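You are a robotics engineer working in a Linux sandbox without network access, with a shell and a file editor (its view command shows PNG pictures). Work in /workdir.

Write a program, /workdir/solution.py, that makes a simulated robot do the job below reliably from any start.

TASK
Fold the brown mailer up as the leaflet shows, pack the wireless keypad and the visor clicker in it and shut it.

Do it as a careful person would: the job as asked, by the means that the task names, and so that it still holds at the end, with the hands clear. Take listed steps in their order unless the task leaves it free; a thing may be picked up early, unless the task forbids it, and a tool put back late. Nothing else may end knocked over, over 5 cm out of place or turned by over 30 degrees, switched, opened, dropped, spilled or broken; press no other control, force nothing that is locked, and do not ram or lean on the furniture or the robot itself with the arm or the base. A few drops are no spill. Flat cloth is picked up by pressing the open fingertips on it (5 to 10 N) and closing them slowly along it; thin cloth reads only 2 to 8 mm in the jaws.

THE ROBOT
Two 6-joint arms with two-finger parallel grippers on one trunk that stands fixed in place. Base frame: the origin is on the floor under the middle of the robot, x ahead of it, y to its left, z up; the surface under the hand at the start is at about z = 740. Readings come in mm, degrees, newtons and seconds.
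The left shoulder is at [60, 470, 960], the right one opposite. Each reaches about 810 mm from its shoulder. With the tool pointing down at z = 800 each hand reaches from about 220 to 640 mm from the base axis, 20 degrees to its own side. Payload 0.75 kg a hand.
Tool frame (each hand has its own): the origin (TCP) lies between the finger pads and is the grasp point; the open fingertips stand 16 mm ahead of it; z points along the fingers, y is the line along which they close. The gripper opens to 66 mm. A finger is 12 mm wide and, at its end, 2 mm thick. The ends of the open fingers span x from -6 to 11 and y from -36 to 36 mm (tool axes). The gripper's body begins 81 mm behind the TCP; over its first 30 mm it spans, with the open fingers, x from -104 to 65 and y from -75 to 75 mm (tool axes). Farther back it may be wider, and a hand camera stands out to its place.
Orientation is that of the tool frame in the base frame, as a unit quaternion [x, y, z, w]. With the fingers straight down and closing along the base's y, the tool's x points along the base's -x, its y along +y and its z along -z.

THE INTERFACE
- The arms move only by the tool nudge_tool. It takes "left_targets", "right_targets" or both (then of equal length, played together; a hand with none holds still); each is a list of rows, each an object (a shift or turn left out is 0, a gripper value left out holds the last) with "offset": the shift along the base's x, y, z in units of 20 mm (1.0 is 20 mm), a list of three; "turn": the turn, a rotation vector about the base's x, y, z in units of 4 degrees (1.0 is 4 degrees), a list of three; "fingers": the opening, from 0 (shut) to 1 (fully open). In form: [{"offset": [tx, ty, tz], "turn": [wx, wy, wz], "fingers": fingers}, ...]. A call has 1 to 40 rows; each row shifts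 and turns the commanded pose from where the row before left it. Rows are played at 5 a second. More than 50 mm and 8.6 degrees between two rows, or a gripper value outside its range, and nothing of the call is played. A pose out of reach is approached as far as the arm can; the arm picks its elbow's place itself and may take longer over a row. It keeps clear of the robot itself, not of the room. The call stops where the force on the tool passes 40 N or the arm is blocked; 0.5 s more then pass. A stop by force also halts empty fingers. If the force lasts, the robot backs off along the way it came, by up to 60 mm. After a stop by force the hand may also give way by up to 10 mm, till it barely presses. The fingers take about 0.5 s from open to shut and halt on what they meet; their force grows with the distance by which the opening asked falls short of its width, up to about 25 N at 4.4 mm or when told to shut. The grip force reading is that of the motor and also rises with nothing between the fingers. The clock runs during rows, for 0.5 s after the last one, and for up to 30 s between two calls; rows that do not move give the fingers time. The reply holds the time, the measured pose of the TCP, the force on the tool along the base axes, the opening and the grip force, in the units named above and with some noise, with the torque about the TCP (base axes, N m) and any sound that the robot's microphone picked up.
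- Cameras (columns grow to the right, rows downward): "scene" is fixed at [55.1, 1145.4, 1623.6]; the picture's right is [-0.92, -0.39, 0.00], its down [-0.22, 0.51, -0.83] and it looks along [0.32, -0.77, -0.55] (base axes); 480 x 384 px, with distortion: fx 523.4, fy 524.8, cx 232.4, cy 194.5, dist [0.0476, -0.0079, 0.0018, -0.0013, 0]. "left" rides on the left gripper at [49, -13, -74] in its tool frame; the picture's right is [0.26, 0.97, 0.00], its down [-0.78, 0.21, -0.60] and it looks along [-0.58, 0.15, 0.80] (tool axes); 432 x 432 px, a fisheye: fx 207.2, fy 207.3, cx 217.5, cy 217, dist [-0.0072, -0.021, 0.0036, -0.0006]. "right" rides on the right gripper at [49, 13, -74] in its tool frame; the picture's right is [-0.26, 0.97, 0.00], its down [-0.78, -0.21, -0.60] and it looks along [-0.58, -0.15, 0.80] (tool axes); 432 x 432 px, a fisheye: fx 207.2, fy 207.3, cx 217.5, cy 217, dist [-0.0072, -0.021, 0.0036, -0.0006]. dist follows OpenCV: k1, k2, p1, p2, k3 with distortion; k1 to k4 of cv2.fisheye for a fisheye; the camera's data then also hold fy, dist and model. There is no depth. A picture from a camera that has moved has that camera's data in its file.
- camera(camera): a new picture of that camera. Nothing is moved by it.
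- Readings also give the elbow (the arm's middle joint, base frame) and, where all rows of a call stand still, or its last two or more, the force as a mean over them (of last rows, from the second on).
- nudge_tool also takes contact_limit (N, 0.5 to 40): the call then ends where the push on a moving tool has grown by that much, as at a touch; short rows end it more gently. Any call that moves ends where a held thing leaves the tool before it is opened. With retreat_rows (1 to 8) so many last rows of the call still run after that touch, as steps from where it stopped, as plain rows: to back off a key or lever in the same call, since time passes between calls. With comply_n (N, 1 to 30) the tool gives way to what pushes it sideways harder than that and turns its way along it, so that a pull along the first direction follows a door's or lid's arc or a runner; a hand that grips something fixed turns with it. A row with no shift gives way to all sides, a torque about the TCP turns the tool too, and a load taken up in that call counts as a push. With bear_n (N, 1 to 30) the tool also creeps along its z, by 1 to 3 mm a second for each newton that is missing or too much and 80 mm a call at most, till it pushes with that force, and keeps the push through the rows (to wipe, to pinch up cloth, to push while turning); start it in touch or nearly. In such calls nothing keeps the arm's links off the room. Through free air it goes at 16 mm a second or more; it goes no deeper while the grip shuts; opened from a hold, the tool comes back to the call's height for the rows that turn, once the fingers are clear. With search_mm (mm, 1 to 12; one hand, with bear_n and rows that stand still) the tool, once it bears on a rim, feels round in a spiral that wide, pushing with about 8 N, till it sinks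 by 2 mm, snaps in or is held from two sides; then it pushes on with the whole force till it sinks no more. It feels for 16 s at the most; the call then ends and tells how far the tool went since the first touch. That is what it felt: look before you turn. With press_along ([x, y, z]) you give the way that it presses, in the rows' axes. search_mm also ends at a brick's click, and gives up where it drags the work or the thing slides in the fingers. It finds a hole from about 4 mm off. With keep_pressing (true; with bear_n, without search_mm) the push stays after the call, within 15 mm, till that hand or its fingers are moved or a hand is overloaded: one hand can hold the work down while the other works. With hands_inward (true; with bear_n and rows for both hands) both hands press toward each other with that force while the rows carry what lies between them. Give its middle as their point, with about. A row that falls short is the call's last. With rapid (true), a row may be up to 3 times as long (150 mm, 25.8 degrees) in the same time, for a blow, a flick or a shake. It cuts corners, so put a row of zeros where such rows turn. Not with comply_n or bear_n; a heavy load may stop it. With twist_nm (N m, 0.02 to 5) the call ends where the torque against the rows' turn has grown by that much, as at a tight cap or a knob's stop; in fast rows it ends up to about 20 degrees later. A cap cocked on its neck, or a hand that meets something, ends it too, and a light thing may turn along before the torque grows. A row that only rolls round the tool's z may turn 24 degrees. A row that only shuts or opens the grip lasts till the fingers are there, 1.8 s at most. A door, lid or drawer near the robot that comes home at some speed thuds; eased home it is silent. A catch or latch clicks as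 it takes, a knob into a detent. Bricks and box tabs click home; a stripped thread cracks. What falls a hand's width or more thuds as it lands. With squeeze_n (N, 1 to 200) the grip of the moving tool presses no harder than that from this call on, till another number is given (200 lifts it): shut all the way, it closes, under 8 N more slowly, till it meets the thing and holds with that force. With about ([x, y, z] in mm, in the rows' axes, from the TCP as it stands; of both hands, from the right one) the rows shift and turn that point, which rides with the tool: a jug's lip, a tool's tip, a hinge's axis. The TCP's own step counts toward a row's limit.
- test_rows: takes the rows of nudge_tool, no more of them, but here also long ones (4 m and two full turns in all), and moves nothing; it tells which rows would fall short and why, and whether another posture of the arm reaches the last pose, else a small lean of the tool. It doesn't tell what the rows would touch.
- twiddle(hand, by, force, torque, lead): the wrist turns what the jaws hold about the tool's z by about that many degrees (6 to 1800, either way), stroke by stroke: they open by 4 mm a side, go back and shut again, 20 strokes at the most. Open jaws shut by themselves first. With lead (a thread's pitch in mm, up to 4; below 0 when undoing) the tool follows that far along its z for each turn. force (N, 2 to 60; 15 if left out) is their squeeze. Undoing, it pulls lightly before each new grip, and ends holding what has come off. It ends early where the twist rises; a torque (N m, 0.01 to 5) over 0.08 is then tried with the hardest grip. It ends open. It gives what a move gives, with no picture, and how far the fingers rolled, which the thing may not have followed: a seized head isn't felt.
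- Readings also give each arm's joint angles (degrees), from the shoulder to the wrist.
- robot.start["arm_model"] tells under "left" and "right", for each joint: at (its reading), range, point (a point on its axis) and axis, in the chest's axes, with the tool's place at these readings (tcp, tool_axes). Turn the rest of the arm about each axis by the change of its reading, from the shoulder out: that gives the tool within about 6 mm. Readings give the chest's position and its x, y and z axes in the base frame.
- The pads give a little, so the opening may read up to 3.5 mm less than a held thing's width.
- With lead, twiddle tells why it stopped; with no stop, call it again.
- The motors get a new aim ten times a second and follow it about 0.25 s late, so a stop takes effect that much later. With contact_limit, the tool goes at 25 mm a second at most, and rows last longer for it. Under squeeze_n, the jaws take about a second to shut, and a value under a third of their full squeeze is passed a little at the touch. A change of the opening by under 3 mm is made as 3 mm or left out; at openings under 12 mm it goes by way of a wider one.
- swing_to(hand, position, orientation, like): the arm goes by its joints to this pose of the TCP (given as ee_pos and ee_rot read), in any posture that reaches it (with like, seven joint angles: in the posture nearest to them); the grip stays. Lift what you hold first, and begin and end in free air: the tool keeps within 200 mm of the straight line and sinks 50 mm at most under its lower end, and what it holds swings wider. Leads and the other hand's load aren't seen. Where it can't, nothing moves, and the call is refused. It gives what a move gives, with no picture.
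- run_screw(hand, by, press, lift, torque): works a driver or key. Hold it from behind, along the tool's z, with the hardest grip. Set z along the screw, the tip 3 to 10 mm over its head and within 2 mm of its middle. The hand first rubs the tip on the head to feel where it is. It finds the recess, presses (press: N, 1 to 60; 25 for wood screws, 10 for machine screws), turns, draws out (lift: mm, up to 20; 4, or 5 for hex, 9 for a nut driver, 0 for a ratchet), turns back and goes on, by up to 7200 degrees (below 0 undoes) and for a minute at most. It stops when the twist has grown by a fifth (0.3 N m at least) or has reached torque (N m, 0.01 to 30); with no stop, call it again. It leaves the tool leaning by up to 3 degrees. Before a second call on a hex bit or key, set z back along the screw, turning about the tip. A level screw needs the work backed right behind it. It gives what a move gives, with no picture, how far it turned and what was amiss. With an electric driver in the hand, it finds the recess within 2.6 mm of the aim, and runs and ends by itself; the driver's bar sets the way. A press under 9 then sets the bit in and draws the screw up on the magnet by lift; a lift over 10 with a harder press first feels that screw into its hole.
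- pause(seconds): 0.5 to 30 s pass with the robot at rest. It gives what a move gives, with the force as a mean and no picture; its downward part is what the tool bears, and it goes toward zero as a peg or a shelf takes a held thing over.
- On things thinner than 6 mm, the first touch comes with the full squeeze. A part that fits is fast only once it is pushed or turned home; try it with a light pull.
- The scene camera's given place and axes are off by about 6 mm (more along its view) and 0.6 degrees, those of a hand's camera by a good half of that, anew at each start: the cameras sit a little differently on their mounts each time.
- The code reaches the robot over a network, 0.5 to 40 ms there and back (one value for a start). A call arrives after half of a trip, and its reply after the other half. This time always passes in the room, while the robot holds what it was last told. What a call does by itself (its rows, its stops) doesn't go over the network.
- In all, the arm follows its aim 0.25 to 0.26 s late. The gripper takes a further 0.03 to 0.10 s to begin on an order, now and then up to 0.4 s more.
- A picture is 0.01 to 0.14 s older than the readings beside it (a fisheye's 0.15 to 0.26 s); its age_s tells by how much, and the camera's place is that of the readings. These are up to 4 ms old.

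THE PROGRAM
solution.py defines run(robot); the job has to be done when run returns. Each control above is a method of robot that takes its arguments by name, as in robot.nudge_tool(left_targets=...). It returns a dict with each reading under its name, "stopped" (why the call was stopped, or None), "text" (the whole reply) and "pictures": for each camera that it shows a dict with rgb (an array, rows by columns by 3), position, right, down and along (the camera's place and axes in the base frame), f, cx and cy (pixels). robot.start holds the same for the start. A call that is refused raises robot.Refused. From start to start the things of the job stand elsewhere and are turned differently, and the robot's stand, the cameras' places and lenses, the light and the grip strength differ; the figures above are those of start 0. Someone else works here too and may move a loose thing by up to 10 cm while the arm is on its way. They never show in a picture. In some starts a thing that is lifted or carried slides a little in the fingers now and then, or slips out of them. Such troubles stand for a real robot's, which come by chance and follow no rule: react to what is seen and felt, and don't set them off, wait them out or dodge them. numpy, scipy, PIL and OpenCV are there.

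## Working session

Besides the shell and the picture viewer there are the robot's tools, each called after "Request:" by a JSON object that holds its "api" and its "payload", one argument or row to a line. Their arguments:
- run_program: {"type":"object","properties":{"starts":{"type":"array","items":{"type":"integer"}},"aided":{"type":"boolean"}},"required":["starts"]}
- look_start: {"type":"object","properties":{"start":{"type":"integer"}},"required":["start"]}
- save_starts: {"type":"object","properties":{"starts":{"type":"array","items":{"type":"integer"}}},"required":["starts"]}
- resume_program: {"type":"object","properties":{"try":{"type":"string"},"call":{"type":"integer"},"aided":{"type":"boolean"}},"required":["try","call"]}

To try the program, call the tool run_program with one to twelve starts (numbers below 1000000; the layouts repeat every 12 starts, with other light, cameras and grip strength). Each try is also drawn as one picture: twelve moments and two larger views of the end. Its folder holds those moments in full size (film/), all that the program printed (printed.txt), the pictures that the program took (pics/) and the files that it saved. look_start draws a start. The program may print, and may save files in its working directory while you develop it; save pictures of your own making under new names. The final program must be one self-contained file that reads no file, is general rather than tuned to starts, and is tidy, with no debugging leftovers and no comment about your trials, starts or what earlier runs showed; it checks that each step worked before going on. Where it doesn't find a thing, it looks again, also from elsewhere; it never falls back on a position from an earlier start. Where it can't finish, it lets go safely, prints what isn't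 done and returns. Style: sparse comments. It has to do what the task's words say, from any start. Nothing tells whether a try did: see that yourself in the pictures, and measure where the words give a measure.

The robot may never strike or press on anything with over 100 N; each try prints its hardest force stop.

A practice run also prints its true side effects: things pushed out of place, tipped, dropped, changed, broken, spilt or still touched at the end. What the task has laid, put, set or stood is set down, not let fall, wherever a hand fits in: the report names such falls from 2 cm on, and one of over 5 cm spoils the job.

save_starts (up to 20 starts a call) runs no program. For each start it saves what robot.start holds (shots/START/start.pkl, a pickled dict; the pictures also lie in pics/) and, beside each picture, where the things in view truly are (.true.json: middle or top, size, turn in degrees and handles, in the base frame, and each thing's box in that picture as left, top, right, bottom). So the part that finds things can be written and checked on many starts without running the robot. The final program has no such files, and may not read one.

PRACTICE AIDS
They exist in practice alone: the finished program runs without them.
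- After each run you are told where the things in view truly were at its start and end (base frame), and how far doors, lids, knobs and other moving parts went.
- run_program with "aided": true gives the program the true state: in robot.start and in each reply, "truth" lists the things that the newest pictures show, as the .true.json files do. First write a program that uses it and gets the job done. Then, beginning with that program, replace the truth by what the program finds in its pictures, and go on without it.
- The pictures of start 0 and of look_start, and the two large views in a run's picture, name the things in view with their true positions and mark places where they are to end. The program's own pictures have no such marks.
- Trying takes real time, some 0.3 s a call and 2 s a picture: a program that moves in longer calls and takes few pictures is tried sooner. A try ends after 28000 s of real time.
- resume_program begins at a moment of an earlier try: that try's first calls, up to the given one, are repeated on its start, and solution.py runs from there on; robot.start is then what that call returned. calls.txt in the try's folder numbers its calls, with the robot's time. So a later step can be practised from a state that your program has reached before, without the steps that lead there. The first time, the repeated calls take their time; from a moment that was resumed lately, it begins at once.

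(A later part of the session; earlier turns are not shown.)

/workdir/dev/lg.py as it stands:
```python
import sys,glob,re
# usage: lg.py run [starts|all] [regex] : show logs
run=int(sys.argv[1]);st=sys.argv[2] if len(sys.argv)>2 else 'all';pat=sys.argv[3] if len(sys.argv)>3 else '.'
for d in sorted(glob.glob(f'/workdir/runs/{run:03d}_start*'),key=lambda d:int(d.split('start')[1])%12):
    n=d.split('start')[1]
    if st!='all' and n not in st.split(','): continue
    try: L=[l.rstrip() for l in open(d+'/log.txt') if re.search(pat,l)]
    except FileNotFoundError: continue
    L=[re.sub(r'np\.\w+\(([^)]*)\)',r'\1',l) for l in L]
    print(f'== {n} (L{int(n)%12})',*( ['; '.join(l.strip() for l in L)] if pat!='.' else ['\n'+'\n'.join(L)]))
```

```bash
cd /workdir; for s in 72 73 74 76 77 80 81 83; do python3 dev/lg.py 66 $s | sed -n '/MARK 5 /,/MARK 7 /p' | grep -E '==|close|seat|click| S[0-9]|side_wall|Trying|u5' | cut -c1-150 | sed "s/^/$s /" | grep -v 'seat:  |' | cut -d'|' -f1,2 | sed 's/aim \[[^]]*\]//; s/F \[[^]]*\]//' ; done | head -150
```

```text
72 [551] u5: box=386,-26,-92 back=91 Lbe=84 Rinner=71 Router=88 Rtop=79 | r tip [70.2 -7.6 24.2]   w 37.5
72 [554] close: box=385,-29,-92 Lbe=77 Rbe=90 Rinner=86 Router=89 Rtop=82 | r tip [80.6 -8.8 23.1]   w 20.5
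72 [559] close: Lbe=73 Rfe=90 Rinner=108 Router=90 Rtop=70 | r tip [84.7 -8.8 23.2]   w 11.5
72 [562] seat: TILT 1 box=386,-29,-92 front=87 Lbe=74 Louter=1 Rinner=110 | r tip [84.8 -7.8 25.3]   w 8.5
72 [568] S10 N20: box=384,-31,-92 Lbe=70 Louter=0 Rinner=103 Rtop=77 | r tip [ 87.5 -11.8   8.6]   w 9.7
72 [577] S14 N29: box=385,-31,-92 Lbe=69 Rinner=102 Rtop=78 | r tip [ 87.5 -11.9   5.4]   w 9.2
72 [580] seat: Lbe=70 Rinner=103 | r tip [ 87.6 -11.6   5.2]   w 9.2
72 [586] S200 N29: box=385,-31,-91 Lbe=69 Rtop=77 | r tip [ 87.4 -11.    5.6]   w 8.7
72 [589] seat: Lbe=70 | r tip [ 87.3 -10.8   5.5]   w 8.7
72 [595] S7 N16:  | r tip [ 87.5 -10.4   5.6]   w 9.2
72 [607] side_wall: box=390,-21,-92 back=90 front=88 Lbe=72 Lfe=84 Louter=1 Rinner=104 Rtop=76 | saw Router=90 Rtop=79 Rinner=108 0.69
72 Trying to roll the right side wall in: the right side wall does not lock
72    ^ at 607 ['side_wall']
72 [647] seat: box=392,-20,-92 back=89 Lbe=69 | r tip [83.7 -6.2 30.3]   w 8.3
72   [650] ODD heard: click, click
72 [653] S10 N20: box=390,-24,-92 Lbe=62 Louter=0 Rinner=100 Rtop=80 | r tip [ 87.8 -10.1  17.7]   w 9.0
72 [663] side_wall: Lbe=63 Rtop=79 | saw Router=90 Rtop=77 Rinner=111 0.70
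72 [685] side_wall: box=390,-25,-93 Lbe=68 Rinner=85 Rtop=95 | saw back=89 front=89 0.74
72 Trying to roll the left side wall in: the left side wall does not lift
72    ^ at 758 ['side_wall', 'raise_side']
72 Trying to roll the left side wall in: the left side wall does not lift
72    ^ at 844 ['side_wall', 'raise_side']
72 [977] u5: box=395,-25,-94 Linner=48 Ltop=99 Rtop=93 | l tip [72.3 -5.9 24.4]   w 36.8
72 [980] close: TILT 1 box=393,-28,-94 Lbe=89 Lfe=89 Linner=69 Louter=89 Ltop=93 | l tip [76.7 -9.1 26.3]   w 23.0
72   [982] ODD heard: click, click
72 [985] close: box=393,-29,-94 Lbe=90 Lfe=90 Linner=100 Louter=90 Ltop=80 | l tip [82.8 -8.7 27.1]   w 10.8
72 [988] seat: TILT 1 box=393,-28,-94 | l tip [82.3 -8.9 27.5]   w 8.7
72 [996] side_wall: TILT 1 box=393,-29,-94 back=89 Linner=99 | saw Louter=91 Ltop=59 Linner=129 0.68 OFF Ltop=59/80 Linner=129/99
72 [1026] side_wall: box=393,-30,-94 front=90 Linner=86 Ltop=94 | saw back=88 front=90 0.71
73 [910] u5: box=397,-38,-92 back=86 Rinner=43 Rtop=99 | r tip [70.1 -7.7 28.5]   w 38.9
73 [915] close: TILT 2 box=397,-37,-91 back=85 Lbe=72 Louter=2 Rbe=89 Rfe=89 Rinner=70 Router=89 Rtop=93 | r tip [77.9 -5.4 34.1]  F 
73 [918] close: TILT 1 box=397,-40,-91 back=84 Louter=1 Rinner=74 Rtop=90 | r tip [82.  -6.  31.8]   w 19.1
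73 [921] seat: TILT 1 box=397,-41,-91 Rinner=75 Rtop=89 | r tip [82.2 -6.1 31.8]   w 19.1
73 [927] S10 N20: box=395,-43,-92 Rinner=76 Rtop=88 | r tip [84.3 -8.2 24.5]   w 20.7
73 [930] seat: Rinner=77 Rtop=87 | r tip [83.9 -8.4 24.6]   w 20.7
73 [936] S14 N29: box=393,-48,-91 back=83 Lbe=70 Louter=0 Rbe=90 Rfe=90 Rinner=106 Router=90 Rtop=70 | r tip [ 92.6 -13.2   3.5]  F [
73 [939] seat: Rtop=69 | r tip [ 92.4 -13.3   3.7]   w 13.8
73 [945] S200 N29: box=394,-46,-92 front=87 Rinner=109 Rtop=71 | r tip [ 92.6 -12.1   3. ]   w 9.0
73 [948] seat: box=394,-45,-91 | r tip [ 92.5 -12.1   3.5]   w 9.0
73 [954] S7 N16: box=395,-45,-91 | r tip [ 92.5 -10.5   3.5]   w 9.2
73 [966] side_wall: box=400,-36,-91 back=82 Louter=1 Rwing=-1 Rtop=70 | saw Router=89 Rtop=32 Rinner=91 0.66 OFF Rinner=91/109 Rtop=32/70
73 Trying to roll the right side wall in: the right side wall does not lock
73    ^ at 966 ['side_wall']
73 [1010] seat: box=400,-35,-91 back=87 Lbe=69 Louter=0 Rtop=71 | r tip [84.  -7.8 32. ]   w 8.5
73   [1013] ODD heard: click, click
73 [1016] S10 N20: box=398,-39,-92 Lbe=65 Rinner=99 Rtop=82 | r tip [ 88.5 -12.6  22.1]   w 9.0
73 [1019] seat: front=88 | r tip [ 88.5 -12.8  22.1]   w 9.0
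73 [1026] side_wall: back=88 Lbe=66 Rinner=98 | saw Router=89 Rtop=70 Rinner=119 0.68 OFF Rinner=119/98
73 [1056] side_wall: Lbe=67 Rinner=85 Rtop=95 | saw back=87 front=89 0.71
73 [1223] u5: box=391,-36,-92 Linner=47 Ltop=99 Rtop=93 | l tip [71.9 -6.5 24.8]   w 37.0
73 [1226] close: TILT 1 box=390,-37,-92 Lbe=89 Lfe=89 Linner=64 Louter=89 Ltop=97 | l tip [76.8 -8.3 26.4]   w 2
73 [1229] close: TILT 1 Lbe=90 Lfe=90 Linner=106 Louter=90 Ltop=70 | l tip [82.3 -8.  31.2]   w 11.7
73 [1232] seat: TILT 1 front=88 Linner=105 Ltop=75 | l tip [83.3 -7.6 31. ]   w 8.7
73   [1235] ODD heard: click, click
73 [1238] S10 N20: box=388,-36,-92 front=89 Linner=99 Ltop=81 | l tip [ 85.1 -14.   16.1]   w 9.7
73 [1250] side_wall: box=388,-37,-92 back=89 Linner=98 Rtop=94 | saw Louter=90 Ltop=79 Linner=109 0.67 OFF Lbe=70/90
73 [1276] side_wall: Linner=86 Ltop=93 | saw back=87 front=84 0.67 OFF front=84/89
74 [591] u5: box=410,-30,-94 back=86 Rinner=44 Rtop=98 | r tip [67.4 -4.5 29.6]   w 37.0
74 [596] close: box=407,-35,-94 Lbe=72 Louter=1 Rinner=61 | r tip [79.6 -6.9 31.8]   w 22.2
74 [599] close: TILT 1 box=407,-36,-94 back=83 Lbe=70 Rinner=90 Rtop=78 | r tip [82.4 -6.5 35.1]   w 16.3
74 [602] seat: TILT 1 Rinner=92 Rtop=77 | r tip [82.6 -6.5 35.2]   w 15.9
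74 [608] S10 N20: box=405,-38,-94 Lbe=69 Rinner=93 Rtop=76 | r tip [86.5 -8.4 31.1]   w 15.9
74 [611] seat: Rinner=95 Rtop=75 | r tip [86.4 -8.6 31.3]   w 15.9
74   [614] ODD heard: click, click
74 [617] S14 N29: box=400,-43,-94 back=84 Lbe=65 Louter=0 Rinner=99 Rtop=81 | r tip [ 95.2 -17.4   6.6]   w 9.6
74 [620] seat: box=400,-43,-95 Lbe=66 | r tip [ 95.1 -17.4   6.7]   w 9.6
74 [628] side_wall: back=87 Lbe=67 Rinner=98 | saw Router=91 Rtop=79 Rinner=110 0.65 OFF Lbe=83/67
74 [655] side_wall: box=401,-43,-95 back=88 Rinner=85 Rtop=95 | saw back=87 front=85 0.70 OFF Lbe=81/67
74 [808] u5: Linner=47 Ltop=99 Rtop=94 | l tip [72.4 -6.4 24.3]   w 38.1
74 [811] close: TILT 1 box=394,-34,-92 Lbe=89 Lfe=89 Linner=63 Louter=89 Ltop=98 | l tip [76.2 -8.5 25.5]   w 24
74 [814] close: box=394,-35,-92 Lbe=90 Lfe=90 Linner=103 Louter=90 Ltop=71 | l tip [81.2 -7.9 27.9]   w 13.7
74 [817] seat: box=394,-36,-92 Linner=110 Ltop=70 | l tip [81.6 -7.8 28. ]   w 8.9
74   [820] ODD heard: click, click
74 [823] S10 N20: Linner=99 Ltop=81 | l tip [ 82.  -11.4  18.4]   w 9.6
74 [834] side_wall: back=89 Linner=98 | saw Louter=90 Ltop=78 Linner=111 0.72 OFF Linner=111/98
74 [862] side_wall: Linner=86 Ltop=93 | saw back=87 front=85 0.71
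76 [505] u5: back=91 Rbe=90 Rinner=49 Router=89 Rtop=98 | r tip [73.2 -4.3 28.1]   w 36.2
76 [508] close: TILT 1 box=389,-26,-94 Lbe=86 Louter=1 Rinner=63 | r tip [76.5 -6.  31. ]   w 23.0
76 [511] close: TILT 2 Lbe=88 Lfe=84 Louter=2 Rinner=86 Rtop=82 | r tip [78.  -6.4 35.2]   w 17.0
76 [514] seat: TILT 2 Lbe=87 Rinner=87 Rtop=81 | r tip [78.3 -6.4 35.2]   w 16.7
76 [520] S10 N20: box=388,-28,-94 Lbe=82 Louter=1 Rinner=88 Rtop=80 | r tip [81.3 -7.9 30.1]   w 17.3
76 [523] seat: Rinner=89 | r tip [81.2 -7.9 30. ]   w 17.3
76 [529] S14 N29: Rinner=95 Rtop=76 | r tip [82.1 -7.4 26.8]   w 15.9
76 [532] seat: Rinner=97 Rtop=75 | r tip [82.  -7.4 26.4]   w 15.4
76 [538] S200 N29: box=389,-26,-94 front=87 Lbe=85 Rfe=90 Rinner=101 Router=90 Rtop=79 | r tip [82.4 -6.6 25.6]   w
76   [539] ODD heard: click, click
76 [541] seat: Rtop=80 | r tip [82.1 -6.6 25.4]   w 8.6
76 [548] side_wall: front=88 Lbe=86 lid=-1 Rinner=100 | saw Router=93 Rtop=72 Rinner=115 0.71 OFF Rinner=115/100
76 [574] side_wall: Lbe=83 Louter=0 Rinner=86 Rtop=93 | saw back=91 front=89 0.74
76 [683] u5: Linner=44 Ltop=99 | l tip [71.3 -5.1 29.2]   w 36.5
76 [688] close: TILT 1 Linner=81 Ltop=84 Rtop=93 | l tip [79.3 -5.3 33.3]   w 18.4
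76 [691] close: Linner=99 Ltop=73 Rtop=94 | l tip [82.1 -5.5 34. ]   w 13.5
76 [694] seat: box=393,-28,-95 front=88 Linner=104 Ltop=76 Rtop=93 | l tip [82.7 -5.3 34.4]   w 8.9
76   [697] ODD heard: click, click
76 [700] S10 N20: box=392,-28,-95 front=89 Linner=98 Ltop=82 | l tip [ 83.8 -10.4  17.1]   w 9.5
76 [712] side_wall: back=89 Linner=97 lid=0 Rtop=94 | saw Louter=91 Ltop=66 Linner=122 0.71 OFF Linner=122/97 Ltop=66/82
76 [738] side_wall: box=392,-29,-95 Linner=86 Ltop=93 | saw back=87 front=90 0.72
77 Trying to roll the right side wall in: the right side wall does not lift
77    ^ at 455 ['side_wall', 'raise_side']
77 [587] u5: box=391,-27,-92 Rinner=44 | r tip [70.3 -6.8 27.8]   w 37.8
77 [592] close: box=390,-29,-91 back=89 Lbe=73 Louter=1 Rbe=89 Rfe=89 Rinner=63 Router=89 Rtop=98 | r tip [80.3 -7.5 28.4]  F [-7.7  
77 [595] close: back=87 Lbe=74 Rbe=90 Rfe=90 Rinner=102 Router=90 Rtop=71 | r tip [84.1 -7.3 31.3]   w 13.2
77 [598] seat: box=390,-28,-92 Rinner=111 Rtop=69 | r tip [84.6 -7.2 31.4]   w 8.6
77   [601] ODD heard: click, click
77 [604] S10 N20: box=388,-32,-92 front=88 Lbe=72 Louter=0 Rinner=99 Rtop=81 | r tip [ 89.4 -11.6  16.6]   w 9.5
77 [615] side_wall: back=88 lid=0 Rinner=98 | saw Router=92 Rtop=72 Rinner=116 0.64 OFF Rinner=116/98
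77 [642] side_wall: box=388,-32,-91 Lfe=84 Rinner=86 Rtop=93 | saw back=89 front=86 0.74
77 Trying to roll the left side wall in: the left side wall does not lift
77    ^ at 709 ['side_wall', 'raise_side']
77 Trying to roll the left side wall in: a hand is blocked
77    ^ at 786 ['side_wall', 'curl_side', 'go', 'run', 'send', 'play', 'lose_track']
77 [900] u5: box=393,-25,-92 Linner=46 Ltop=99 | l tip [71.7 -6.6 27. ]   w 36.7
77 [903] close: TILT 1 Lbe=89 Lfe=89 Linner=63 Louter=89 Ltop=98 | l tip [78.8 -6.2 29.5]   w 23.0
77 [906] close: TILT 1 Lbe=90 Lfe=90 Linner=104 Louter=90 Ltop=70 | l tip [83.  -5.6 33.2]   w 12.8
77 [909] seat: TILT 1 box=394,-25,-92 front=87 Linner=110 Ltop=71 Rinner=85 Rtop=95 | l tip [84.6 -5.1 33.2]   w 8.
77   [912] ODD heard: click, click
77 [915] S10 N20: box=393,-25,-92 front=88 Linner=100 Ltop=81 | l tip [85.7 -9.2 20.2]   w 9.7
77 [918] seat: front=89 | l tip [85.5 -9.3 20.2]   w 9.6
77 [925] side_wall: back=89 Linner=98 | saw Louter=90 Ltop=74 Linner=115 0.85 OFF Linner=115/98
77 [950] side_wall: front=90 Linner=86 Ltop=93 | saw back=86 front=89 0.78
80 [502] u5: box=391,-11,-94 Rinner=42 Rtop=99 | r tip [66.9 -7.6 30.3]   w 38.6
80 [507] close: box=390,-14,-92 back=85 Lbe=72 Rbe=89 Rfe=89 Rinner=66 Router=89 Rtop=93 | r tip [78.4 -6.8 34.8]   w 
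80 [510] close: box=390,-17,-92 back=84 Lbe=70 Rbe=90 Rfe=90 Rinner=84 Router=90 Rtop=82 | r tip [81.6 -6.9 35.2]  
80 [519] S10 N20: Rtop=83 | r tip [82.7 -6.8 35. ]   w 16.9
80 [522] seat: Rtop=82 | r tip [82.4 -6.9 34.9]   w 16.9
80 [528] S14 N29: back=83 Rbe=89 Rfe=89 Router=89 Rtop=83 | r tip [83.  -6.4 33.5]   w 16.9
80 [531] seat: Rbe=90 Rinner=85 Rtop=82 | r tip [82.7 -6.7 33.6]   w 16.9
80 [537] S200 N29: box=391,-14,-92 Rfe=90 Rinner=106 Router=90 Rtop=74 | r tip [82.8 -6.1 33.1]   w 8.7
80 [540] seat: box=391,-13,-92 | r tip [82.4 -6.3 33.2]   w 8.7
80   [543] ODD heard: click, click
80 [546] S7 N16: box=391,-14,-92 back=87 Rinner=100 Rtop=80 | r tip [83.5 -7.6 23.5]   w 9.7
80 [555] side_wall: back=88 Rinner=99 | saw Router=91 Rtop=76 Rinner=111 0.71 OFF Lbe=84/70
80 [582] side_wall: Rinner=85 Rtop=95 | saw back=87 front=88 0.73
80 Trying to roll the left side wall in: the left side wall does not lift
80    ^ at 650 ['side_wall', 'raise_side']
80 [795] u5: Linner=45 Ltop=99 | l tip [72.  -5.  28.3]   w 36.7
80 [798] close: box=391,-15,-93 Linner=62 Ltop=98 | l tip [79.4 -7.4 30. ]   w 23.0
80 [801] close: TILT 1 box=392,-14,-93 Linner=94 Ltop=75 | l tip [81.9 -7.3 32.9]   w 15.6
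80 [804] seat: TILT 1 box=392,-15,-93 Linner=111 Ltop=69 | l tip [83.5 -7.  33.5]   w 11.2
80   [807] ODD heard: click, click
80 [810] S10 N20: box=392,-14,-93 Linner=99 Ltop=81 Rinner=85 Rtop=95 | l tip [85.6 -7.6 28.5]   w 9.5
80 [820] side_wall: back=89 Linner=98 | saw Louter=90 Ltop=77 Linner=111 0.72
80 [845] side_wall: back=90 front=90 Linner=86 Ltop=93 Rtop=94 | saw back=87 front=89 0.74
81 [483] u5: box=393,-24,-91 Rinner=45 | r tip [69.2 -6.6 27.4]   w 38.4
81 [488] close: box=392,-27,-91 back=84 Lbe=71 Lfe=84 Louter=1 Rbe=89 Rfe=89 Rinner=74 Router=89 Rtop=88 | r tip [79.7 -7.5 30.3]  F 
81 [493] close: box=392,-27,-90 back=82 front=87 Lbe=70 Louter=0 Rbe=90 Rfe=90 Rinner=109 Router=90 Rtop=69 | r tip [85.1 -7.2 31.1] 
81 [496] seat: back=83 Rinner=110 Rtop=70 | r tip [85.  -7.  31.3]   w 8.6
81   [500] ODD heard: click, click
81 [502] S10 N20: box=390,-31,-90 back=87 front=88 Rinner=100 Rtop=80 | r tip [90.  -9.7 16.7]   w 9.6
81 [505] seat: box=390,-32,-90 | r tip [89.8 -9.7 16.7]   w 9.5
```

```bash
cd /workdir; for s in 73 74 76; do python3 dev/lg.py 66 $s | sed -n '/MARK 10 /,$p' | cut -c1-190 | sed 's/the commanded pose is now the measured one//' | head -48; echo; done
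```

```text
MARK 10 call 1394 t 1962 cpu 74
[1413] hold_box:  | saw lid=5 Lwing=-1 0.67
[1421] wing: back=89 Lwing=140 lid=-3 | l tip [ 48.3  31.  109.9] aim [ 48.   28.7 110. ] F [-2.2  4.8 -4.1] w 0.0
[1432] wing: front=90 Lwing=82 lid=-2 | saw Lwing=80 lid=2 0.72
MARK 11 call 1432 t 2027 cpu 77
[1455] hold_box: lid=-1 | saw lid=4 tuck=-1 0.75 OFF Rinner=99/86 Rfe=76/90 lid=4/-1
  tuck grip 2.1
[1465] twisted: back=90 lid=1 tuck=114 | r tip [ 47.9  32.3 160.7] aim [ 47.   32.2 160.2] F [ 3.6 -6.2  5.1] w 2.1
[1475] tuck: box=387,-37,-93 tuck=68 | saw lid=7 tuck=63 0.83 OFF Rinner=100/86 lid=7/1
MARK 12 call 1475 t 2102 cpu 79
[1482] wing: back=89 lid=-3 Rwing=137 | r tip [ 49.8  29.5 107.9] aim [ 48.   28.4 109.2] F [-0.6  3.1 -5.2] w 0.0
[1493] wing: box=387,-37,-92 lid=-1 Rwing=80 | saw Rwing=80 lid=-2 0.78 OFF Rinner=100/86
MARK 13 call 1493 t 2138 cpu 80
[1501] shut: Lwing=80 | saw lid=-0 tuck=66 0.81 OFF Rinner=102/86
  choose left (-35, 63, -18, -45) 3.9
[1529] shut: back=91 lid=12 tuck=102 | r tip [-25.6  13.9 156.3] aim [-24.9  13.3 154.5] F [-7.1  7.6  1.7] w 44.4
  [1536] ODD stopped in row 2 (right hand): the held thing left the tool; 
   trace 5 [-0.1  0.2  2.7] [ 3.5 -4.3 -1.2]
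   trace 7 [-2.7  1.4  3.8] [ 1.2 -1.6  2.4]
[1545] shut: box=333,-37,-93 Lwing=78 Rwing=79 tuck=122 | r tip [-22.5 -24.2  94.9] aim [-25.2 -22.8  98.7] F [-2.1 -0.2 -5.3] w 40.5
[1551] shut: box=327,-35,-92 lid=22 tuck=116 | r tip [-26.8 -31.6  78. ] aim [-25.3 -31.3  78.8] F [-3.7  1.9  5.5] w 42.3
   trace 2 [ 0.8 -2.  -3. ] [ 4.  -5.2 -0.6]
   trace 3 [ 1.2 -1.7 -3.8] [ 3.9 -6.  -3.9]
   trace 4 [ 1.1 -2.4 -4.9] [ 3.6 -7.2 -8.2]
[1564] handed: box=322,-38,-88 lid=4 tuck=107 | r tip [-26.4 -44.6  88. ] aim [-25.3 -47.   83.1] F [-9.4  8.9 23.7] w 66.0
   trace 0 [ 1.5 -3.  -8.5] [  1.1  -5.1 -10.8]
   trace 1 [  2.9  -4.5 -14.9] [ -1.6  -1.9 -11.7]
   trace 2 [  4.3  -7.9 -20.9] [ -2.4  -1.1 -11.7]
   trace 3 [  6.2 -11.2 -26.9] [ -2.2  -1.3 -11.7]
[1578] pressed: TILT 6 box=323,-37,-88 back=90 lid=13 tuck=108 | r tip [-31.5 -38.3  87.3] aim [-25.3 -49.5  60.4] F [ 1.1  6.1 39.3] w 66.0
  [1579] ODD stopped (right hand): the force on the tool passed its limit at 40 N (the readings are from after the stop); 
Trying to shut the lid: a hand is blocked
   ^ at 1579 ['shut', 'close', 'wait', 'wait', 'lose_track']
[1582] failed: TILT 6  | r tip [-31.7 -38.2  88.6] aim [-31.7 -38.2  88.6] F [-0.3  5.7 38.7] w 66.0
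[1591] recover: box=326,-39,-86 lid=9 tuck=82 | saw lid=46 tuck=65 0.52 OFF Rinner=109/86 lid=46/9 tuck=65/82 Lwing=70/78 Louter=101/90 FIT [0.9 5. ] -3.8
  CORRECTED
[1602] recover: lid=10 | saw lid=11 tuck=79 0.75
  choose right (0, 20) -4.6
[1619] move_to: box=392,-35,-90 lid=9 Rinner=87 Rtop=92 tuck=70 | saw  0.76
[1622] shut:  | saw lid=9 tuck=67 0.78 OFF front=84/90
  choose left (-45, 63, -24, -45) 3.2
[1652] shut: back=91 lid=20 tuck=99 | r tip [-24.8  12.8 154.8] aim [-24.9  13.3 154.5] F [-6.8  6.6  1.4] w 44.6
  [1658] ODD stopped in row 2 (right hand): the held thing left the tool; 
  [1661] ODD stopped in row 2 (right hand): the held thing left the tool; 
   trace 6 [-1.   1.5  3.7] [-0.1 -1.6 -1.5]
[1668] shut: box=350,-35,-89 Lwing=76 Rwing=78 tuck=131 | r tip [-24.9 -21.6  99. ] aim [-25.2 -22.8  98.7] F [-1.3  3.   5.7] w 41.6
   trace 2 [-0.3  1.8  3. ] [ 1.8 -3.   1.7]
[1676] shut: box=332,-35,-88 Lwing=75 lid=22 tuck=115 | r tip [-27.6 -32.3  78.2] aim [-25.3 -31.3  78.8] F [-1.3  1.4  5.1] w 42.1

MARK 10 call 955 t 1455 cpu 61
  choose right ((-13, -8), 4, 90, 180) 3.9
[973] hold_box: box=392,-35,-92 | saw lid=4 Lwing=-1 0.65
[982] wing: Lwing=138 lid=-3 | l tip [ 47.9  29.5 110.1] aim [ 48.   29.  110.4] F [-2.9  3.9 -5.9] w 0.0
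[993] wing: box=392,-36,-92 front=90 Lwing=81 lid=-2 | saw Lwing=85 lid=0 0.66
MARK 11 call 993 t 1520 cpu 63
  choose left ((13, -8), 30, 14, 208) -2.4
[1012] hold_box: box=387,-38,-94 front=89 lid=-1 | saw lid=-0 tuck=-0 0.76 OFF Louter=96/90
  tuck grip 1.9
[1022] twisted: box=387,-37,-94 lid=1 tuck=116 | r tip [ 45.8  32.9 160.3] aim [ 47.   32.2 160.2] F [ 4.  -4.8  7.8] w 1.9
[1032] tuck: box=386,-37,-94 lid=0 tuck=69 | saw lid=3 tuck=63 0.84 OFF Louter=97/90
MARK 12 call 1032 t 1591 cpu 66
[1056] move_to: box=399,-42,-90 Rinner=86 Rtop=93 | saw  0.78 OFF tuck=63/69
  choose left ((13, -8), 25, 14, 178) -2.2
[1070] hold_box: box=389,-44,-91 back=90 Rinner=87 | saw lid=4 Rwing=-2 0.82 OFF tuck=62/69
[1078] wing: box=388,-42,-91 lid=-4 Rwing=142 tuck=66 | r tip [ 47.9  30.8 110.4] aim [ 48.   28.  110.2] F [-1.5  4.4 -5.3] w 0.0
[1089] wing: box=388,-41,-91 lid=-1 Rwing=82 | saw Rwing=81 lid=1 0.85
MARK 13 call 1089 t 1704 cpu 80
  choose right (0, 28) 6.0
[1113] move_to: box=400,-42,-90 Rinner=88 Rtop=92 | saw  0.81
[1116] shut:  | saw lid=2 tuck=62 0.81
  choose left (-35, 63, -18, -45) 3.3
[1142] shut: back=91 lid=13 tuck=106 | r tip [-24.5  12.8 152.3] aim [-24.9  13.3 154.5] F [-4.6  5.2  2.7] w 45.5
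   trace 3 [ 0.5 -2.9 -3.4] [-0.  -3.1 -5.4]
   trace 4 [ 0.9 -1.7 -3.9] [ -1.1  -2.4 -10.4]
   trace 5 [-0.6  5.8  7.3] [ 0.2 -4.9 -9.5]
[1159] shut: box=366,-42,-91 Linner=85 Lwing=78 Ltop=95 lid=26 Rtop=91 tuck=134 | r tip [-24.5 -19.9  99. ] aim [-25.2 -22.8  98.7] F [-1.7  6.2 13.3] w 42.2
  [1162] ODD stopped in row 2 (right hand): the held thing left the tool; 
   trace 0 [-1.5  2.2  4.1] [-1.2 -3.1 -6.5]
   trace 1 [-0.1  2.9  3.7] [-0.2 -2.4 -3.1]
[1170] shut: box=344,-42,-91 Lwing=77 Ltop=94 lid=25 tuck=122 | r tip [-25.3 -31.1  79.9] aim [-25.3 -31.3  78.8] F [-1.5  2.8  7.9] w 41.4
   trace 3 [ 0.8 -2.3 -3.5] [-0.2 -4.2 -6.5]
   trace 4 [ 1.2 -2.8 -4.6] [  0.5  -6.2 -10. ]
[1181] handed: box=339,-43,-87 front=90 Linner=86 lid=8 tuck=108 | r tip [-26.5 -44.2  87.7] aim [-25.3 -47.   83.1] F [-0.8  6.7 20.8] w 65.9
   trace 0 [ 1.7 -3.9 -8. ] [ -0.3  -4.9 -11. ]
   trace 1 [  2.8  -6.  -14.2] [ -1.5  -2.7 -11.6]
   trace 2 [  4.1  -8.6 -20.2] [ -1.5  -2.2 -11.7]
   trace 3 [  5.6 -10.7 -26.6] [ -2.   -1.3 -11.8]
[1195] pressed: TILT 5 box=339,-42,-87 back=90 lid=16 tuck=109 | r tip [-30.9 -38.8  87. ] aim [-25.3 -49.5  60.4] F [ 7.3 -1.4 35.7] w 65.9
[1200] waited: TILT 4 box=340,-42,-86 | r tip [-31.9 -39.   87.1] aim [-25.3 -49.5  60.4] F [ 5.4  0.2 36.2] w 65.9
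[1216] shut: box=372,-151,-119 lid=10 tuck=63 | saw lid=27 tuck=103 0.66 OFF lid=27/10 tuck=103/63
  CORRECTED
Trying to shut the lid: the lid does not stay shut
   ^ at 1216 ['shut']
[1219] failed:  | r tip [109.6  45.3 211.2] aim [108.6  45.4 212. ] F [-5.   5.  -0.5] w 65.9
[1222] recover:  | saw lid=12 tuck=60 0.81
[1230] recover:  | saw lid=10 tuck=61 0.84
  choose right (0, 20) -4.9

MARK 10 call 838 t 1321 cpu 55
[854] hold_box: box=334,-3,-90 | saw lid=2 Lwing=0 0.76
[861] wing: back=89 Lwing=140 lid=-3 | l tip [ 48.8  32.1 112. ] aim [ 47.9  30.5 111.2] F [ 2.  -1.2 -4.4] w 0.0
[872] wing: front=90 Lwing=84 lid=-2 | saw Lwing=87 lid=-0 0.75
MARK 11 call 872 t 1383 cpu 57
[890] hold_box:  | saw lid=1 tuck=-3 0.76 OFF Louter=95/90
  tuck grip 1.9
[901] twisted: lid=1 tuck=116 | r tip [ 47.2  33.9 161.5] aim [ 47.   32.2 160.2] F [ 6.2 -3.6  6.6] w 1.9
[911] tuck: box=334,-2,-90 back=90 tuck=68 | saw lid=3 tuck=66 0.81 OFF Louter=98/90
MARK 12 call 911 t 1454 cpu 59
[922] wing: back=89 lid=-3 Rwing=141 | r tip [ 47.8  30.4 112.4] aim [ 48.   28.3 110.3] F [ 2.  -0.8 -5. ] w 0.0
[933] wing: lid=-1 Rwing=84 | saw Rwing=87 lid=-1 0.77 OFF Louter=98/90
MARK 13 call 933 t 1494 cpu 60
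[940] shut: Lwing=79 | saw lid=-1 tuck=66 0.80 OFF Louter=95/90 Lwing=85/79
[963] shut: back=91 lid=13 tuck=107 | l tip [-25.3  12.2 151.4] aim [-24.9  13.3 154.5] F [ 2.6 -1.3  3.4] w 42.9
   trace 3 [ 0.1 -3.5 -4.4] [-0.7 -4.1 -7.3]
  [973] ODD stopped in row 2 (left hand): the held thing left the tool; 
   trace 4 [1.  3.  2.9] [ 0.3 -4.8 -8.2]
  [978] ODD stopped in row 1 (left hand): the held thing left the tool; 
   trace 6 [-2.5  3.1  5.3] [ 0.1 -3.3 -4.3]
   trace 7 [0.5 2.1 2.5] [ 2.  -2.6 -0.9]
[984] shut: box=286,0,-91 Linner=85 Lwing=74 Ltop=95 lid=17 tuck=130 | l tip [-25.7 -24.9  96.2] aim [-25.2 -22.8  98.7] F [-7.3  4.5 -1.2] w 40.5
   trace 3 [ 0.9 -0.5 -0.4] [ 2.7 -6.2 -3.8]
[992] shut: box=275,-1,-91 Lwing=72 lid=24 tuck=118 | l tip [-26.2 -30.8  79.2] aim [-25.3 -31.3  78.8] F [-0.6  3.5  7.9] w 41.3
   trace 3 [ 1.2 -1.2 -3.9] [-0.5 -1.6 -9.9]
   trace 4 [ 2.1 -2.4 -5.2] [  0.7  -3.3 -13.8]
[1004] handed: box=270,2,-94 back=90 Ltop=94 lid=8 tuck=107 | l tip [-27.4 -44.6  88.3] aim [-25.3 -47.   83.1] F [-3.5  4.1 26. ] w 65.9
   trace 0 [ 2.3 -3.1 -8.7] [ -0.3  -2.3 -11.8]
   trace 1 [  3.6  -6.2 -15.1] [ -1.3  -2.1 -11.7]
   trace 2 [  5.1  -8.6 -21.3] [ -1.8  -1.9 -11.7]
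   trace 3 [  6.9 -10.7 -27.3] [ -1.9  -1.8 -11.7]
[1018] pressed: TILT 7 box=271,1,-94 lid=18 tuck=108 | l tip [-32.2 -38.7  87.7] aim [-25.3 -49.5  60.4] F [-0.1  4.9 37.5] w 65.9
[1023] waited: TILT 5 box=270,0,-95 lid=16 tuck=107 | l tip [-33.  -41.4  87.9] aim [-25.3 -49.5  60.4] F [ 5.   0.8 34.5] w 65.9
[1039] shut: box=307,63,-74 lid=9 tuck=65 | saw lid=9 tuck=63 0.85 OFF Rinner=117/87 Rtop=71/92 Ltop=107/94 Louter=96/90 Rfe=76/90
  CORRECTED
Trying to shut the lid: the lid does not stay shut
   ^ at 1039 ['shut']
[1042] failed:  | l tip [158.2  28.6 212. ] aim [158.7  27.1 212. ] F [-4.3  4.8  0.5] w 65.9
[1045] recover:  | saw lid=10 tuck=62 0.84
[1053] recover:  | saw lid=9 tuck=62 0.80
  choose left (0, 20) -5.0
[1071] move_to: box=334,-4,-89 Linner=87 Ltop=93 lid=10 | saw  0.83
[1074] shut:  | saw lid=9 tuck=64 0.82
[1102] shut: lid=21 tuck=99 | l tip [-24.3  13.2 155.4] aim [-24.9  13.3 154.5] F [-2.4  1.8  4. ] w 44.6
   trace 3 [ 0.5 -5.2 -3.3] [-1.9 -3.7 -6.3]
   trace 5 [ 1.7 -2.3 -2.8] [ 0.6 -5.3 -8.4]
   trace 6 [0.4 3.7 2.7] [ 1.4 -2.3 -6. ]
[1119] shut: box=297,-2,-93 back=91 Linner=85 Lwing=67 Ltop=95 lid=24 Rinner=88 tuck=136 | l tip [-24.5 -22.5  98.5] aim [-25.2 -22.8  98.7] F [-1.9  3.6  8.4] w 41.3
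```

```bash
cd /workdir; for s in 72 81 83 77; do python3 dev/lg.py 66 $s | sed -n '/MARK 10 /,$p' | cut -c1-150 | sed 's/the commanded pose is now the measured one//; s/aim \[[^]]*\]//' | grep -v -E 'trace|MARK|hold_box|twisted|grip' | head -20; echo; done; sed -n 1,82p src/b_model.py
```

```text
  choose right ((-13, -8), -1, 90, 180) 5.1
[1148] wing: back=89 Lwing=144 lid=-3 | l tip [ 46.6  33.5 114.3]  F [ 2.9 -1.7 -3.4] w 0.0
[1159] wing: box=332,-5,-91 Lwing=86 lid=-2 | saw Lwing=89 lid=2 0.76
  choose left ((13, -8), 25, 14, 193) -1.4
[1196] tuck: lid=0 tuck=68 | saw lid=5 tuck=65 0.81 OFF lid=5/-0
[1208] wing: back=89 lid=-3 Rwing=144 tuck=66 | r tip [ 47.6  34.6 112.6]  F [ 3.3 -1.9 -2.3] w 0.0
[1219] wing: lid=-1 Rwing=86 | saw Rwing=90 lid=3 0.76
[1227] shut:  | saw lid=1 tuck=64 0.79
  choose right (-45, 63, -30, 45) 3.8
[1254] shut: back=91 lid=12 tuck=105 | l tip [-25.4  13.8 154.6]  F [-7.2  5.   3.2] w 43.0
[1266] shut: box=328,-3,-91 Lwing=88 lid=55 Rwing=88 tuck=115 | l tip [-26.  -24.8  98. ]  F [-1.6 -1.7  6.5] w 41.2
[1272] shut: box=331,-1,-91 lid=70 tuck=110 | l tip [-23.4 -30.5  78.3]  F [-2.8  0.5  4.1] w 41.4
[1280] handed: box=329,-2,-92 Lwing=89 lid=75 Rwing=89 tuck=101 | l tip [-23.8 -46.   82.6]  F [ 8.6 -3.7  2.9] w 66.0
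[1286] pressed: front=89 lid=91 tuck=88 | l tip [-27.  -50.2  62.8]  F [ 7.3 -3.   6. ] w 65.8
[1291] waited: lid=92 | l tip [-28.4 -49.1  62.6]  F [ 5.4 -2.9  5.6] w 65.8
[1305] shut:  | saw lid=87 tuck=86 0.83
done, t 1980 cpu 90 stops 5 retries 4

[1027] wing: Lwing=146 lid=-3 | l tip [ 42.3  33.3 117. ]  F [ 2.2 -1.8 -6. ] w 0.0
[1038] wing: Lwing=88 lid=-2 | saw Lwing=88 lid=0 0.74 OFF Rinner=102/88
[1082] tuck: tuck=68 | saw lid=4 tuck=64 0.76 OFF Rinner=102/88
[1092] wing: lid=-3 Rwing=139 | r tip [ 48.5  32.6 112. ]  F [ 2.1 -2.  -4.6] w 0.0
[1103] wing: lid=-1 Rwing=84 | saw Rwing=83 lid=-0 0.74 OFF Rinner=102/88
[1110] shut:  | saw lid=0 tuck=67 0.81 OFF Rinner=103/88
[1135] shut: back=91 lid=14 tuck=104 | l tip [-25.4  11.6 152.8]  F [0.6 1.6 4.9] w 45.0
  [1147] ODD stopped in row 2 (left hand): the held thing left the tool; 
[1150] shut: box=339,-7,-90 lid=58 Rwing=88 tuck=112 | l tip [-24.6 -23.9  95.9]  F [ 7.1 -5.5  5.9] w 40.7
[1156] shut: Lwing=89 lid=71 tuck=108 | l tip [-25.1 -30.3  77.8]  F [ 0.1 -1.   5.1] w 40.8
[1164] handed: box=337,-8,-90 lid=75 Rwing=89 tuck=101 | l tip [-25.8 -47.3  83.1]  F [ 8.7 -4.6  3.3] w 65.9
[1170] pressed: box=338,-10,-90 front=89 lid=91 tuck=88 | l tip [-26.3 -48.8  62.3]  F [-0.2 -0.4  7.1] w 65.8
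[1175] waited: lid=92 | l tip [-26.6 -48.3  62.2]  F [ 2.  -1.6 10.4] w 65.8
[1191] shut:  | saw lid=87 tuck=87 0.84 OFF Rinner=104/88 Rwing=83/89
done, t 1827 cpu 78 stops 4 retries 2

  choose right ((-13, -8), -1, 90, 180) 5.1
  choose left (-10, -10, -30) 7.1
[1103] wing: back=89 Lwing=140 lid=-3 | l tip [ 50.2  30.6 110.3]  F [ 6.6 -5.1  3.6] w 0.0
[1114] wing: front=90 Lwing=84 lid=-2 | saw Lwing=86 lid=-2 0.83
  choose left ((13, -8), 25, 14, 193) -1.3
[1157] tuck: back=90 tuck=68 | saw lid=1 tuck=66 0.86
[1166] wing: back=89 lid=-3 Rwing=140 tuck=67 | r tip [ 49.3  28.8 111.5]  F [ 3.7 -2.  -3.3] w 0.0
[1177] wing: lid=-1 Rwing=84 | saw Rwing=88 lid=-3 0.90
[1184] shut:  | saw lid=-3 tuck=67 0.86
[1211] shut: back=91 front=90 lid=12 tuck=106 | l tip [-25.4  15.5 155.2]  F [-4.4  4.7  3.9] w 44.9
[1226] shut: box=333,-3,-89 Lwing=88 Ltop=95 lid=56 Rwing=88 tuck=112 | l tip [-26.  -24.1  97.9]  F [-2.6 -0.9  6.9] w 40.1
[1232] shut: box=334,-2,-89 Lwing=89 Ltop=94 lid=71 Rwing=89 tuck=108 | l tip [-24.2 -30.   76.6]  F [-1.5  0.7  4.2] w 42.2
[1240] handed: box=332,-1,-90 front=89 lid=75 tuck=101 | l tip [-24.  -46.6  82. ]  F [ 9.  -3.5  2. ] w 65.6
[1246] pressed: box=331,-2,-90 lid=91 tuck=88 | l tip [-24.8 -50.4  62.5]  F [ 3.1 -1.7 11.6] w 64.9
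[1251] waited: lid=92 | l tip [-25.2 -50.1  62.5]  F [ 3.4 -2.1 12.1] w 64.9
[1265] shut:  | saw lid=85 tuck=89 0.88 OFF lid=85/92
Trying to shut the lid: the lid does not stay shut
   ^ at 1265 ['shut']
[1268] failed:  | l tip [222.5 -43.6 210.5]  F [-3.3  6.3  0.9] w 65.6
[1271] recover:  | saw lid=85 tuck=88 0.90 OFF Rinner=101/88 Lwing=84/89 lid=85/92

[1077] wing: back=89 Lwing=136 lid=-3 | l tip [ 50.4  28.  109.3]  F [ 2.4 -2.2 -5.2] w 0.0
[1088] wing: front=90 Lwing=82 lid=-2 | saw Lwing=80 lid=-3 0.90
[1129] tuck: back=90 tuck=67 | saw lid=1 tuck=66 0.84 OFF Louter=95/90
[1139] wing: back=89 lid=-3 Rwing=134 | r tip [ 51.6  26.3 109.1]  F [ 2.6 -1.7 -5.7] w 0.0
[1150] wing: lid=-1 Rwing=80 | saw Rwing=84 lid=-3 0.90
[1157] shut: Lwing=75 | saw lid=-3 tuck=63 0.90 OFF Lwing=81/75
[1188] shut: back=91 lid=11 tuck=104 | l tip [-24.4  12.8 156.9]  F [-8.8  7.   0.7] w 43.0
[1203] shut: box=290,-5,-92 Linner=85 Lwing=70 Ltop=95 lid=14 tuck=127 | l tip [-26.7 -24.4  97.6]  F [-2.   1.1 -2.8] w 39.9
[1209] shut: box=285,-6,-93 lid=23 tuck=113 | l tip [-26.9 -31.4  79.2]  F [0.9 2.7 4.7] w 43.8
[1224] handed: box=277,-1,-99 back=90 Ltop=94 lid=5 tuck=106 | l tip [-27.6 -45.7  89.6]  F [-12.1   4.   29.2] w 66.0
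[1238] pressed: TILT 7 lid=14 tuck=107 | l tip [-32.3 -39.7  89. ]  F [ 9.9 -3.4 31.1] w 66.0
[1243] waited: TILT 7 box=276,-2,-100 lid=15 tuck=106 | l tip [-33.7 -40.9  89.3]  F [ 4.4  0.9 32.6] w 66.0
[1257] shut: box=310,45,-78 back=89 Linner=86 lid=9 tuck=63 | saw lid=86 tuck=88 0.83 OFF lid=86/9 Lwing=81/70 tuck=88/63
  CORRECTED
Trying to shut the lid: the lid does not stay shut
   ^ at 1257 ['shut']
[1260] failed:  | l tip [175.3  23.7 212.4]  F [-4.9  5.7  0.2] w 66.0
[1263] recover:  | saw lid=9 tuck=62 0.92
[1271] recover:  | saw lid=8 tuck=61 0.91
  choose left (0, 20) -5.0



# -------------------------------------------------------------- the mailer
# Its frame lies on the table under the middle of the floor panel: x to the right, y toward the lid.

CARD = 3.0
HALF_X, HALF_Y, WALL = 88.5, 56.5, 61.0


def both_halves(half):
    return half + [(-x, y) for x, y in reversed(half)]


def blank():
    """Panel name: parent, a point of its crease, the way it lies from there, its outline."""
    panels = {
        "floor": (None, (0, 0), (0, 1), both_halves([(88.5, -56.5), (88.5, 56.5)])),
        "front": ("floor", (0, -56.5), (0, -1), both_halves([(85, -117.3), (85, -56.5)])),
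        "back": ("floor", (0, 56.5), (0, 1), both_halves([(85, 56.5), (85, 117.5)])),
        "lid": ("back", (0, 117.5), (0, 1), both_halves([(77, 117.5), (77, 227)])),
        "tuck": ("lid", (0, 227), (0, 1), both_halves([(72, 227), (72, 264), (69.5, 273), (63, 279.5), (54, 282)])),
    }
    ear = [(85, 59), (133, 59), (137, 63), (137, 99.5), (113, 114.5), (85, 114.5)]
    wing = [(77, 120), (90, 123), (102, 130), (112, 139.5), (121, 151.5), (128, 166), (128, 202.5), (77, 221.5)]
    for hand, s in SIDE.items():
        for name, parent, x, outline in (
                ("front ear", "front", 85, [(x, -y) for x, y in reversed(ear)]),
                ("back ear", "back", 85, ear),
                ("outer", "floor", 88.5, [(88.5, -57.7), (149.3, -57.7), (149.3, 57.7), (88.5, 57.7)]),
                ("top", hand + " outer", 149.3, [(149.3, -53.7), (156.3, -53.7), (156.3, 53.7), (149.3, 53.7)]),
                ("inner", hand + " top", 156.3, [(156.3, -53.7), (215, -51.7), (215, 51.7), (156.3, 53.7)]),
                ("wing", "lid", 77, wing)):
            panels[hand + " " + name] = (parent, (s * x, 0), (s, 0), [(s * a, b) for a, b in outline[::s]])
    return {name: (parent, np.array([*crease, CARD / 2]), np.array([*way, 0.0]), np.array(outline, float))
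            for name, (parent, crease, way, outline) in panels.items()}


PANELS = blank()
CREASES = [name for name in PANELS if name != "floor"]


def unfold(M, angles):
    """For each panel, the transform from the flat blank to where it is now."""
    frames = {"floor": M}
    for name in CREASES:
        parent, crease, way, _ = PANELS[name]
        R = turn(np.cross(way, UP) * angles.get(name, 0.0))
        frames[name] = frames[parent] @ pose(crease - R @ crease, R)
    return frames


def rim_samples(step=5.0):
    """Points along each panel's outline: the panel, the point, the outward normal."""
    rows = []
    for k, (_, _, _, outline) in enumerate(PANELS.values()):
        for a, b in zip(outline, np.roll(outline, -1, 0)):
            n, out = int(norm(b - a) / step), unit((b[1] - a[1], a[0] - b[0]))
            rows += [(k, *(a + (b - a) * (i + 0.5) / n), CARD / 2, *out, 0) for i in range(n)]
    rows = np.array(rows)
    return rows[:, 0].astype(int), rows[:, 1:4], rows[:, 4:7]


RIM_PANEL, RIM_POINT, RIM_OUT = rim_samples()


def depth_in(outline, xy):
    """How far points lie inside a convex outline."""
    edge = np.roll(outline, -1, 0) - outline
    out = unit(edge[:, ::-1] * (1, -1))
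    return ((outline * out).sum(1) - xy @ out.T).min(-1)


def cast(frames, eye, rays, grow=0.0):
    """For each ray, the distance to the first panel that it meets, and that panel's number."""
    best, which = np.full(len(rays), np.inf), np.full(len(rays), -1)
    for k, name in enumerate(PANELS):
        F = frames[name]
        o, d = (eye - F[:3, 3]) @ F[:3, :3], rays @ F[:3, :3]
        t = (CARD / 2 - o[2]) / np.where(np.abs(d[:, 2]) < 1e-6, 1e-6, d[:, 2])
        hit = (t > 0) & (t < best) & (depth_in(PANELS[name][3], o[:2] + t[:, None] * d[:, :2]) > -grow)
        best[hit], which[hit] = t[hit], k
    return best, which
```

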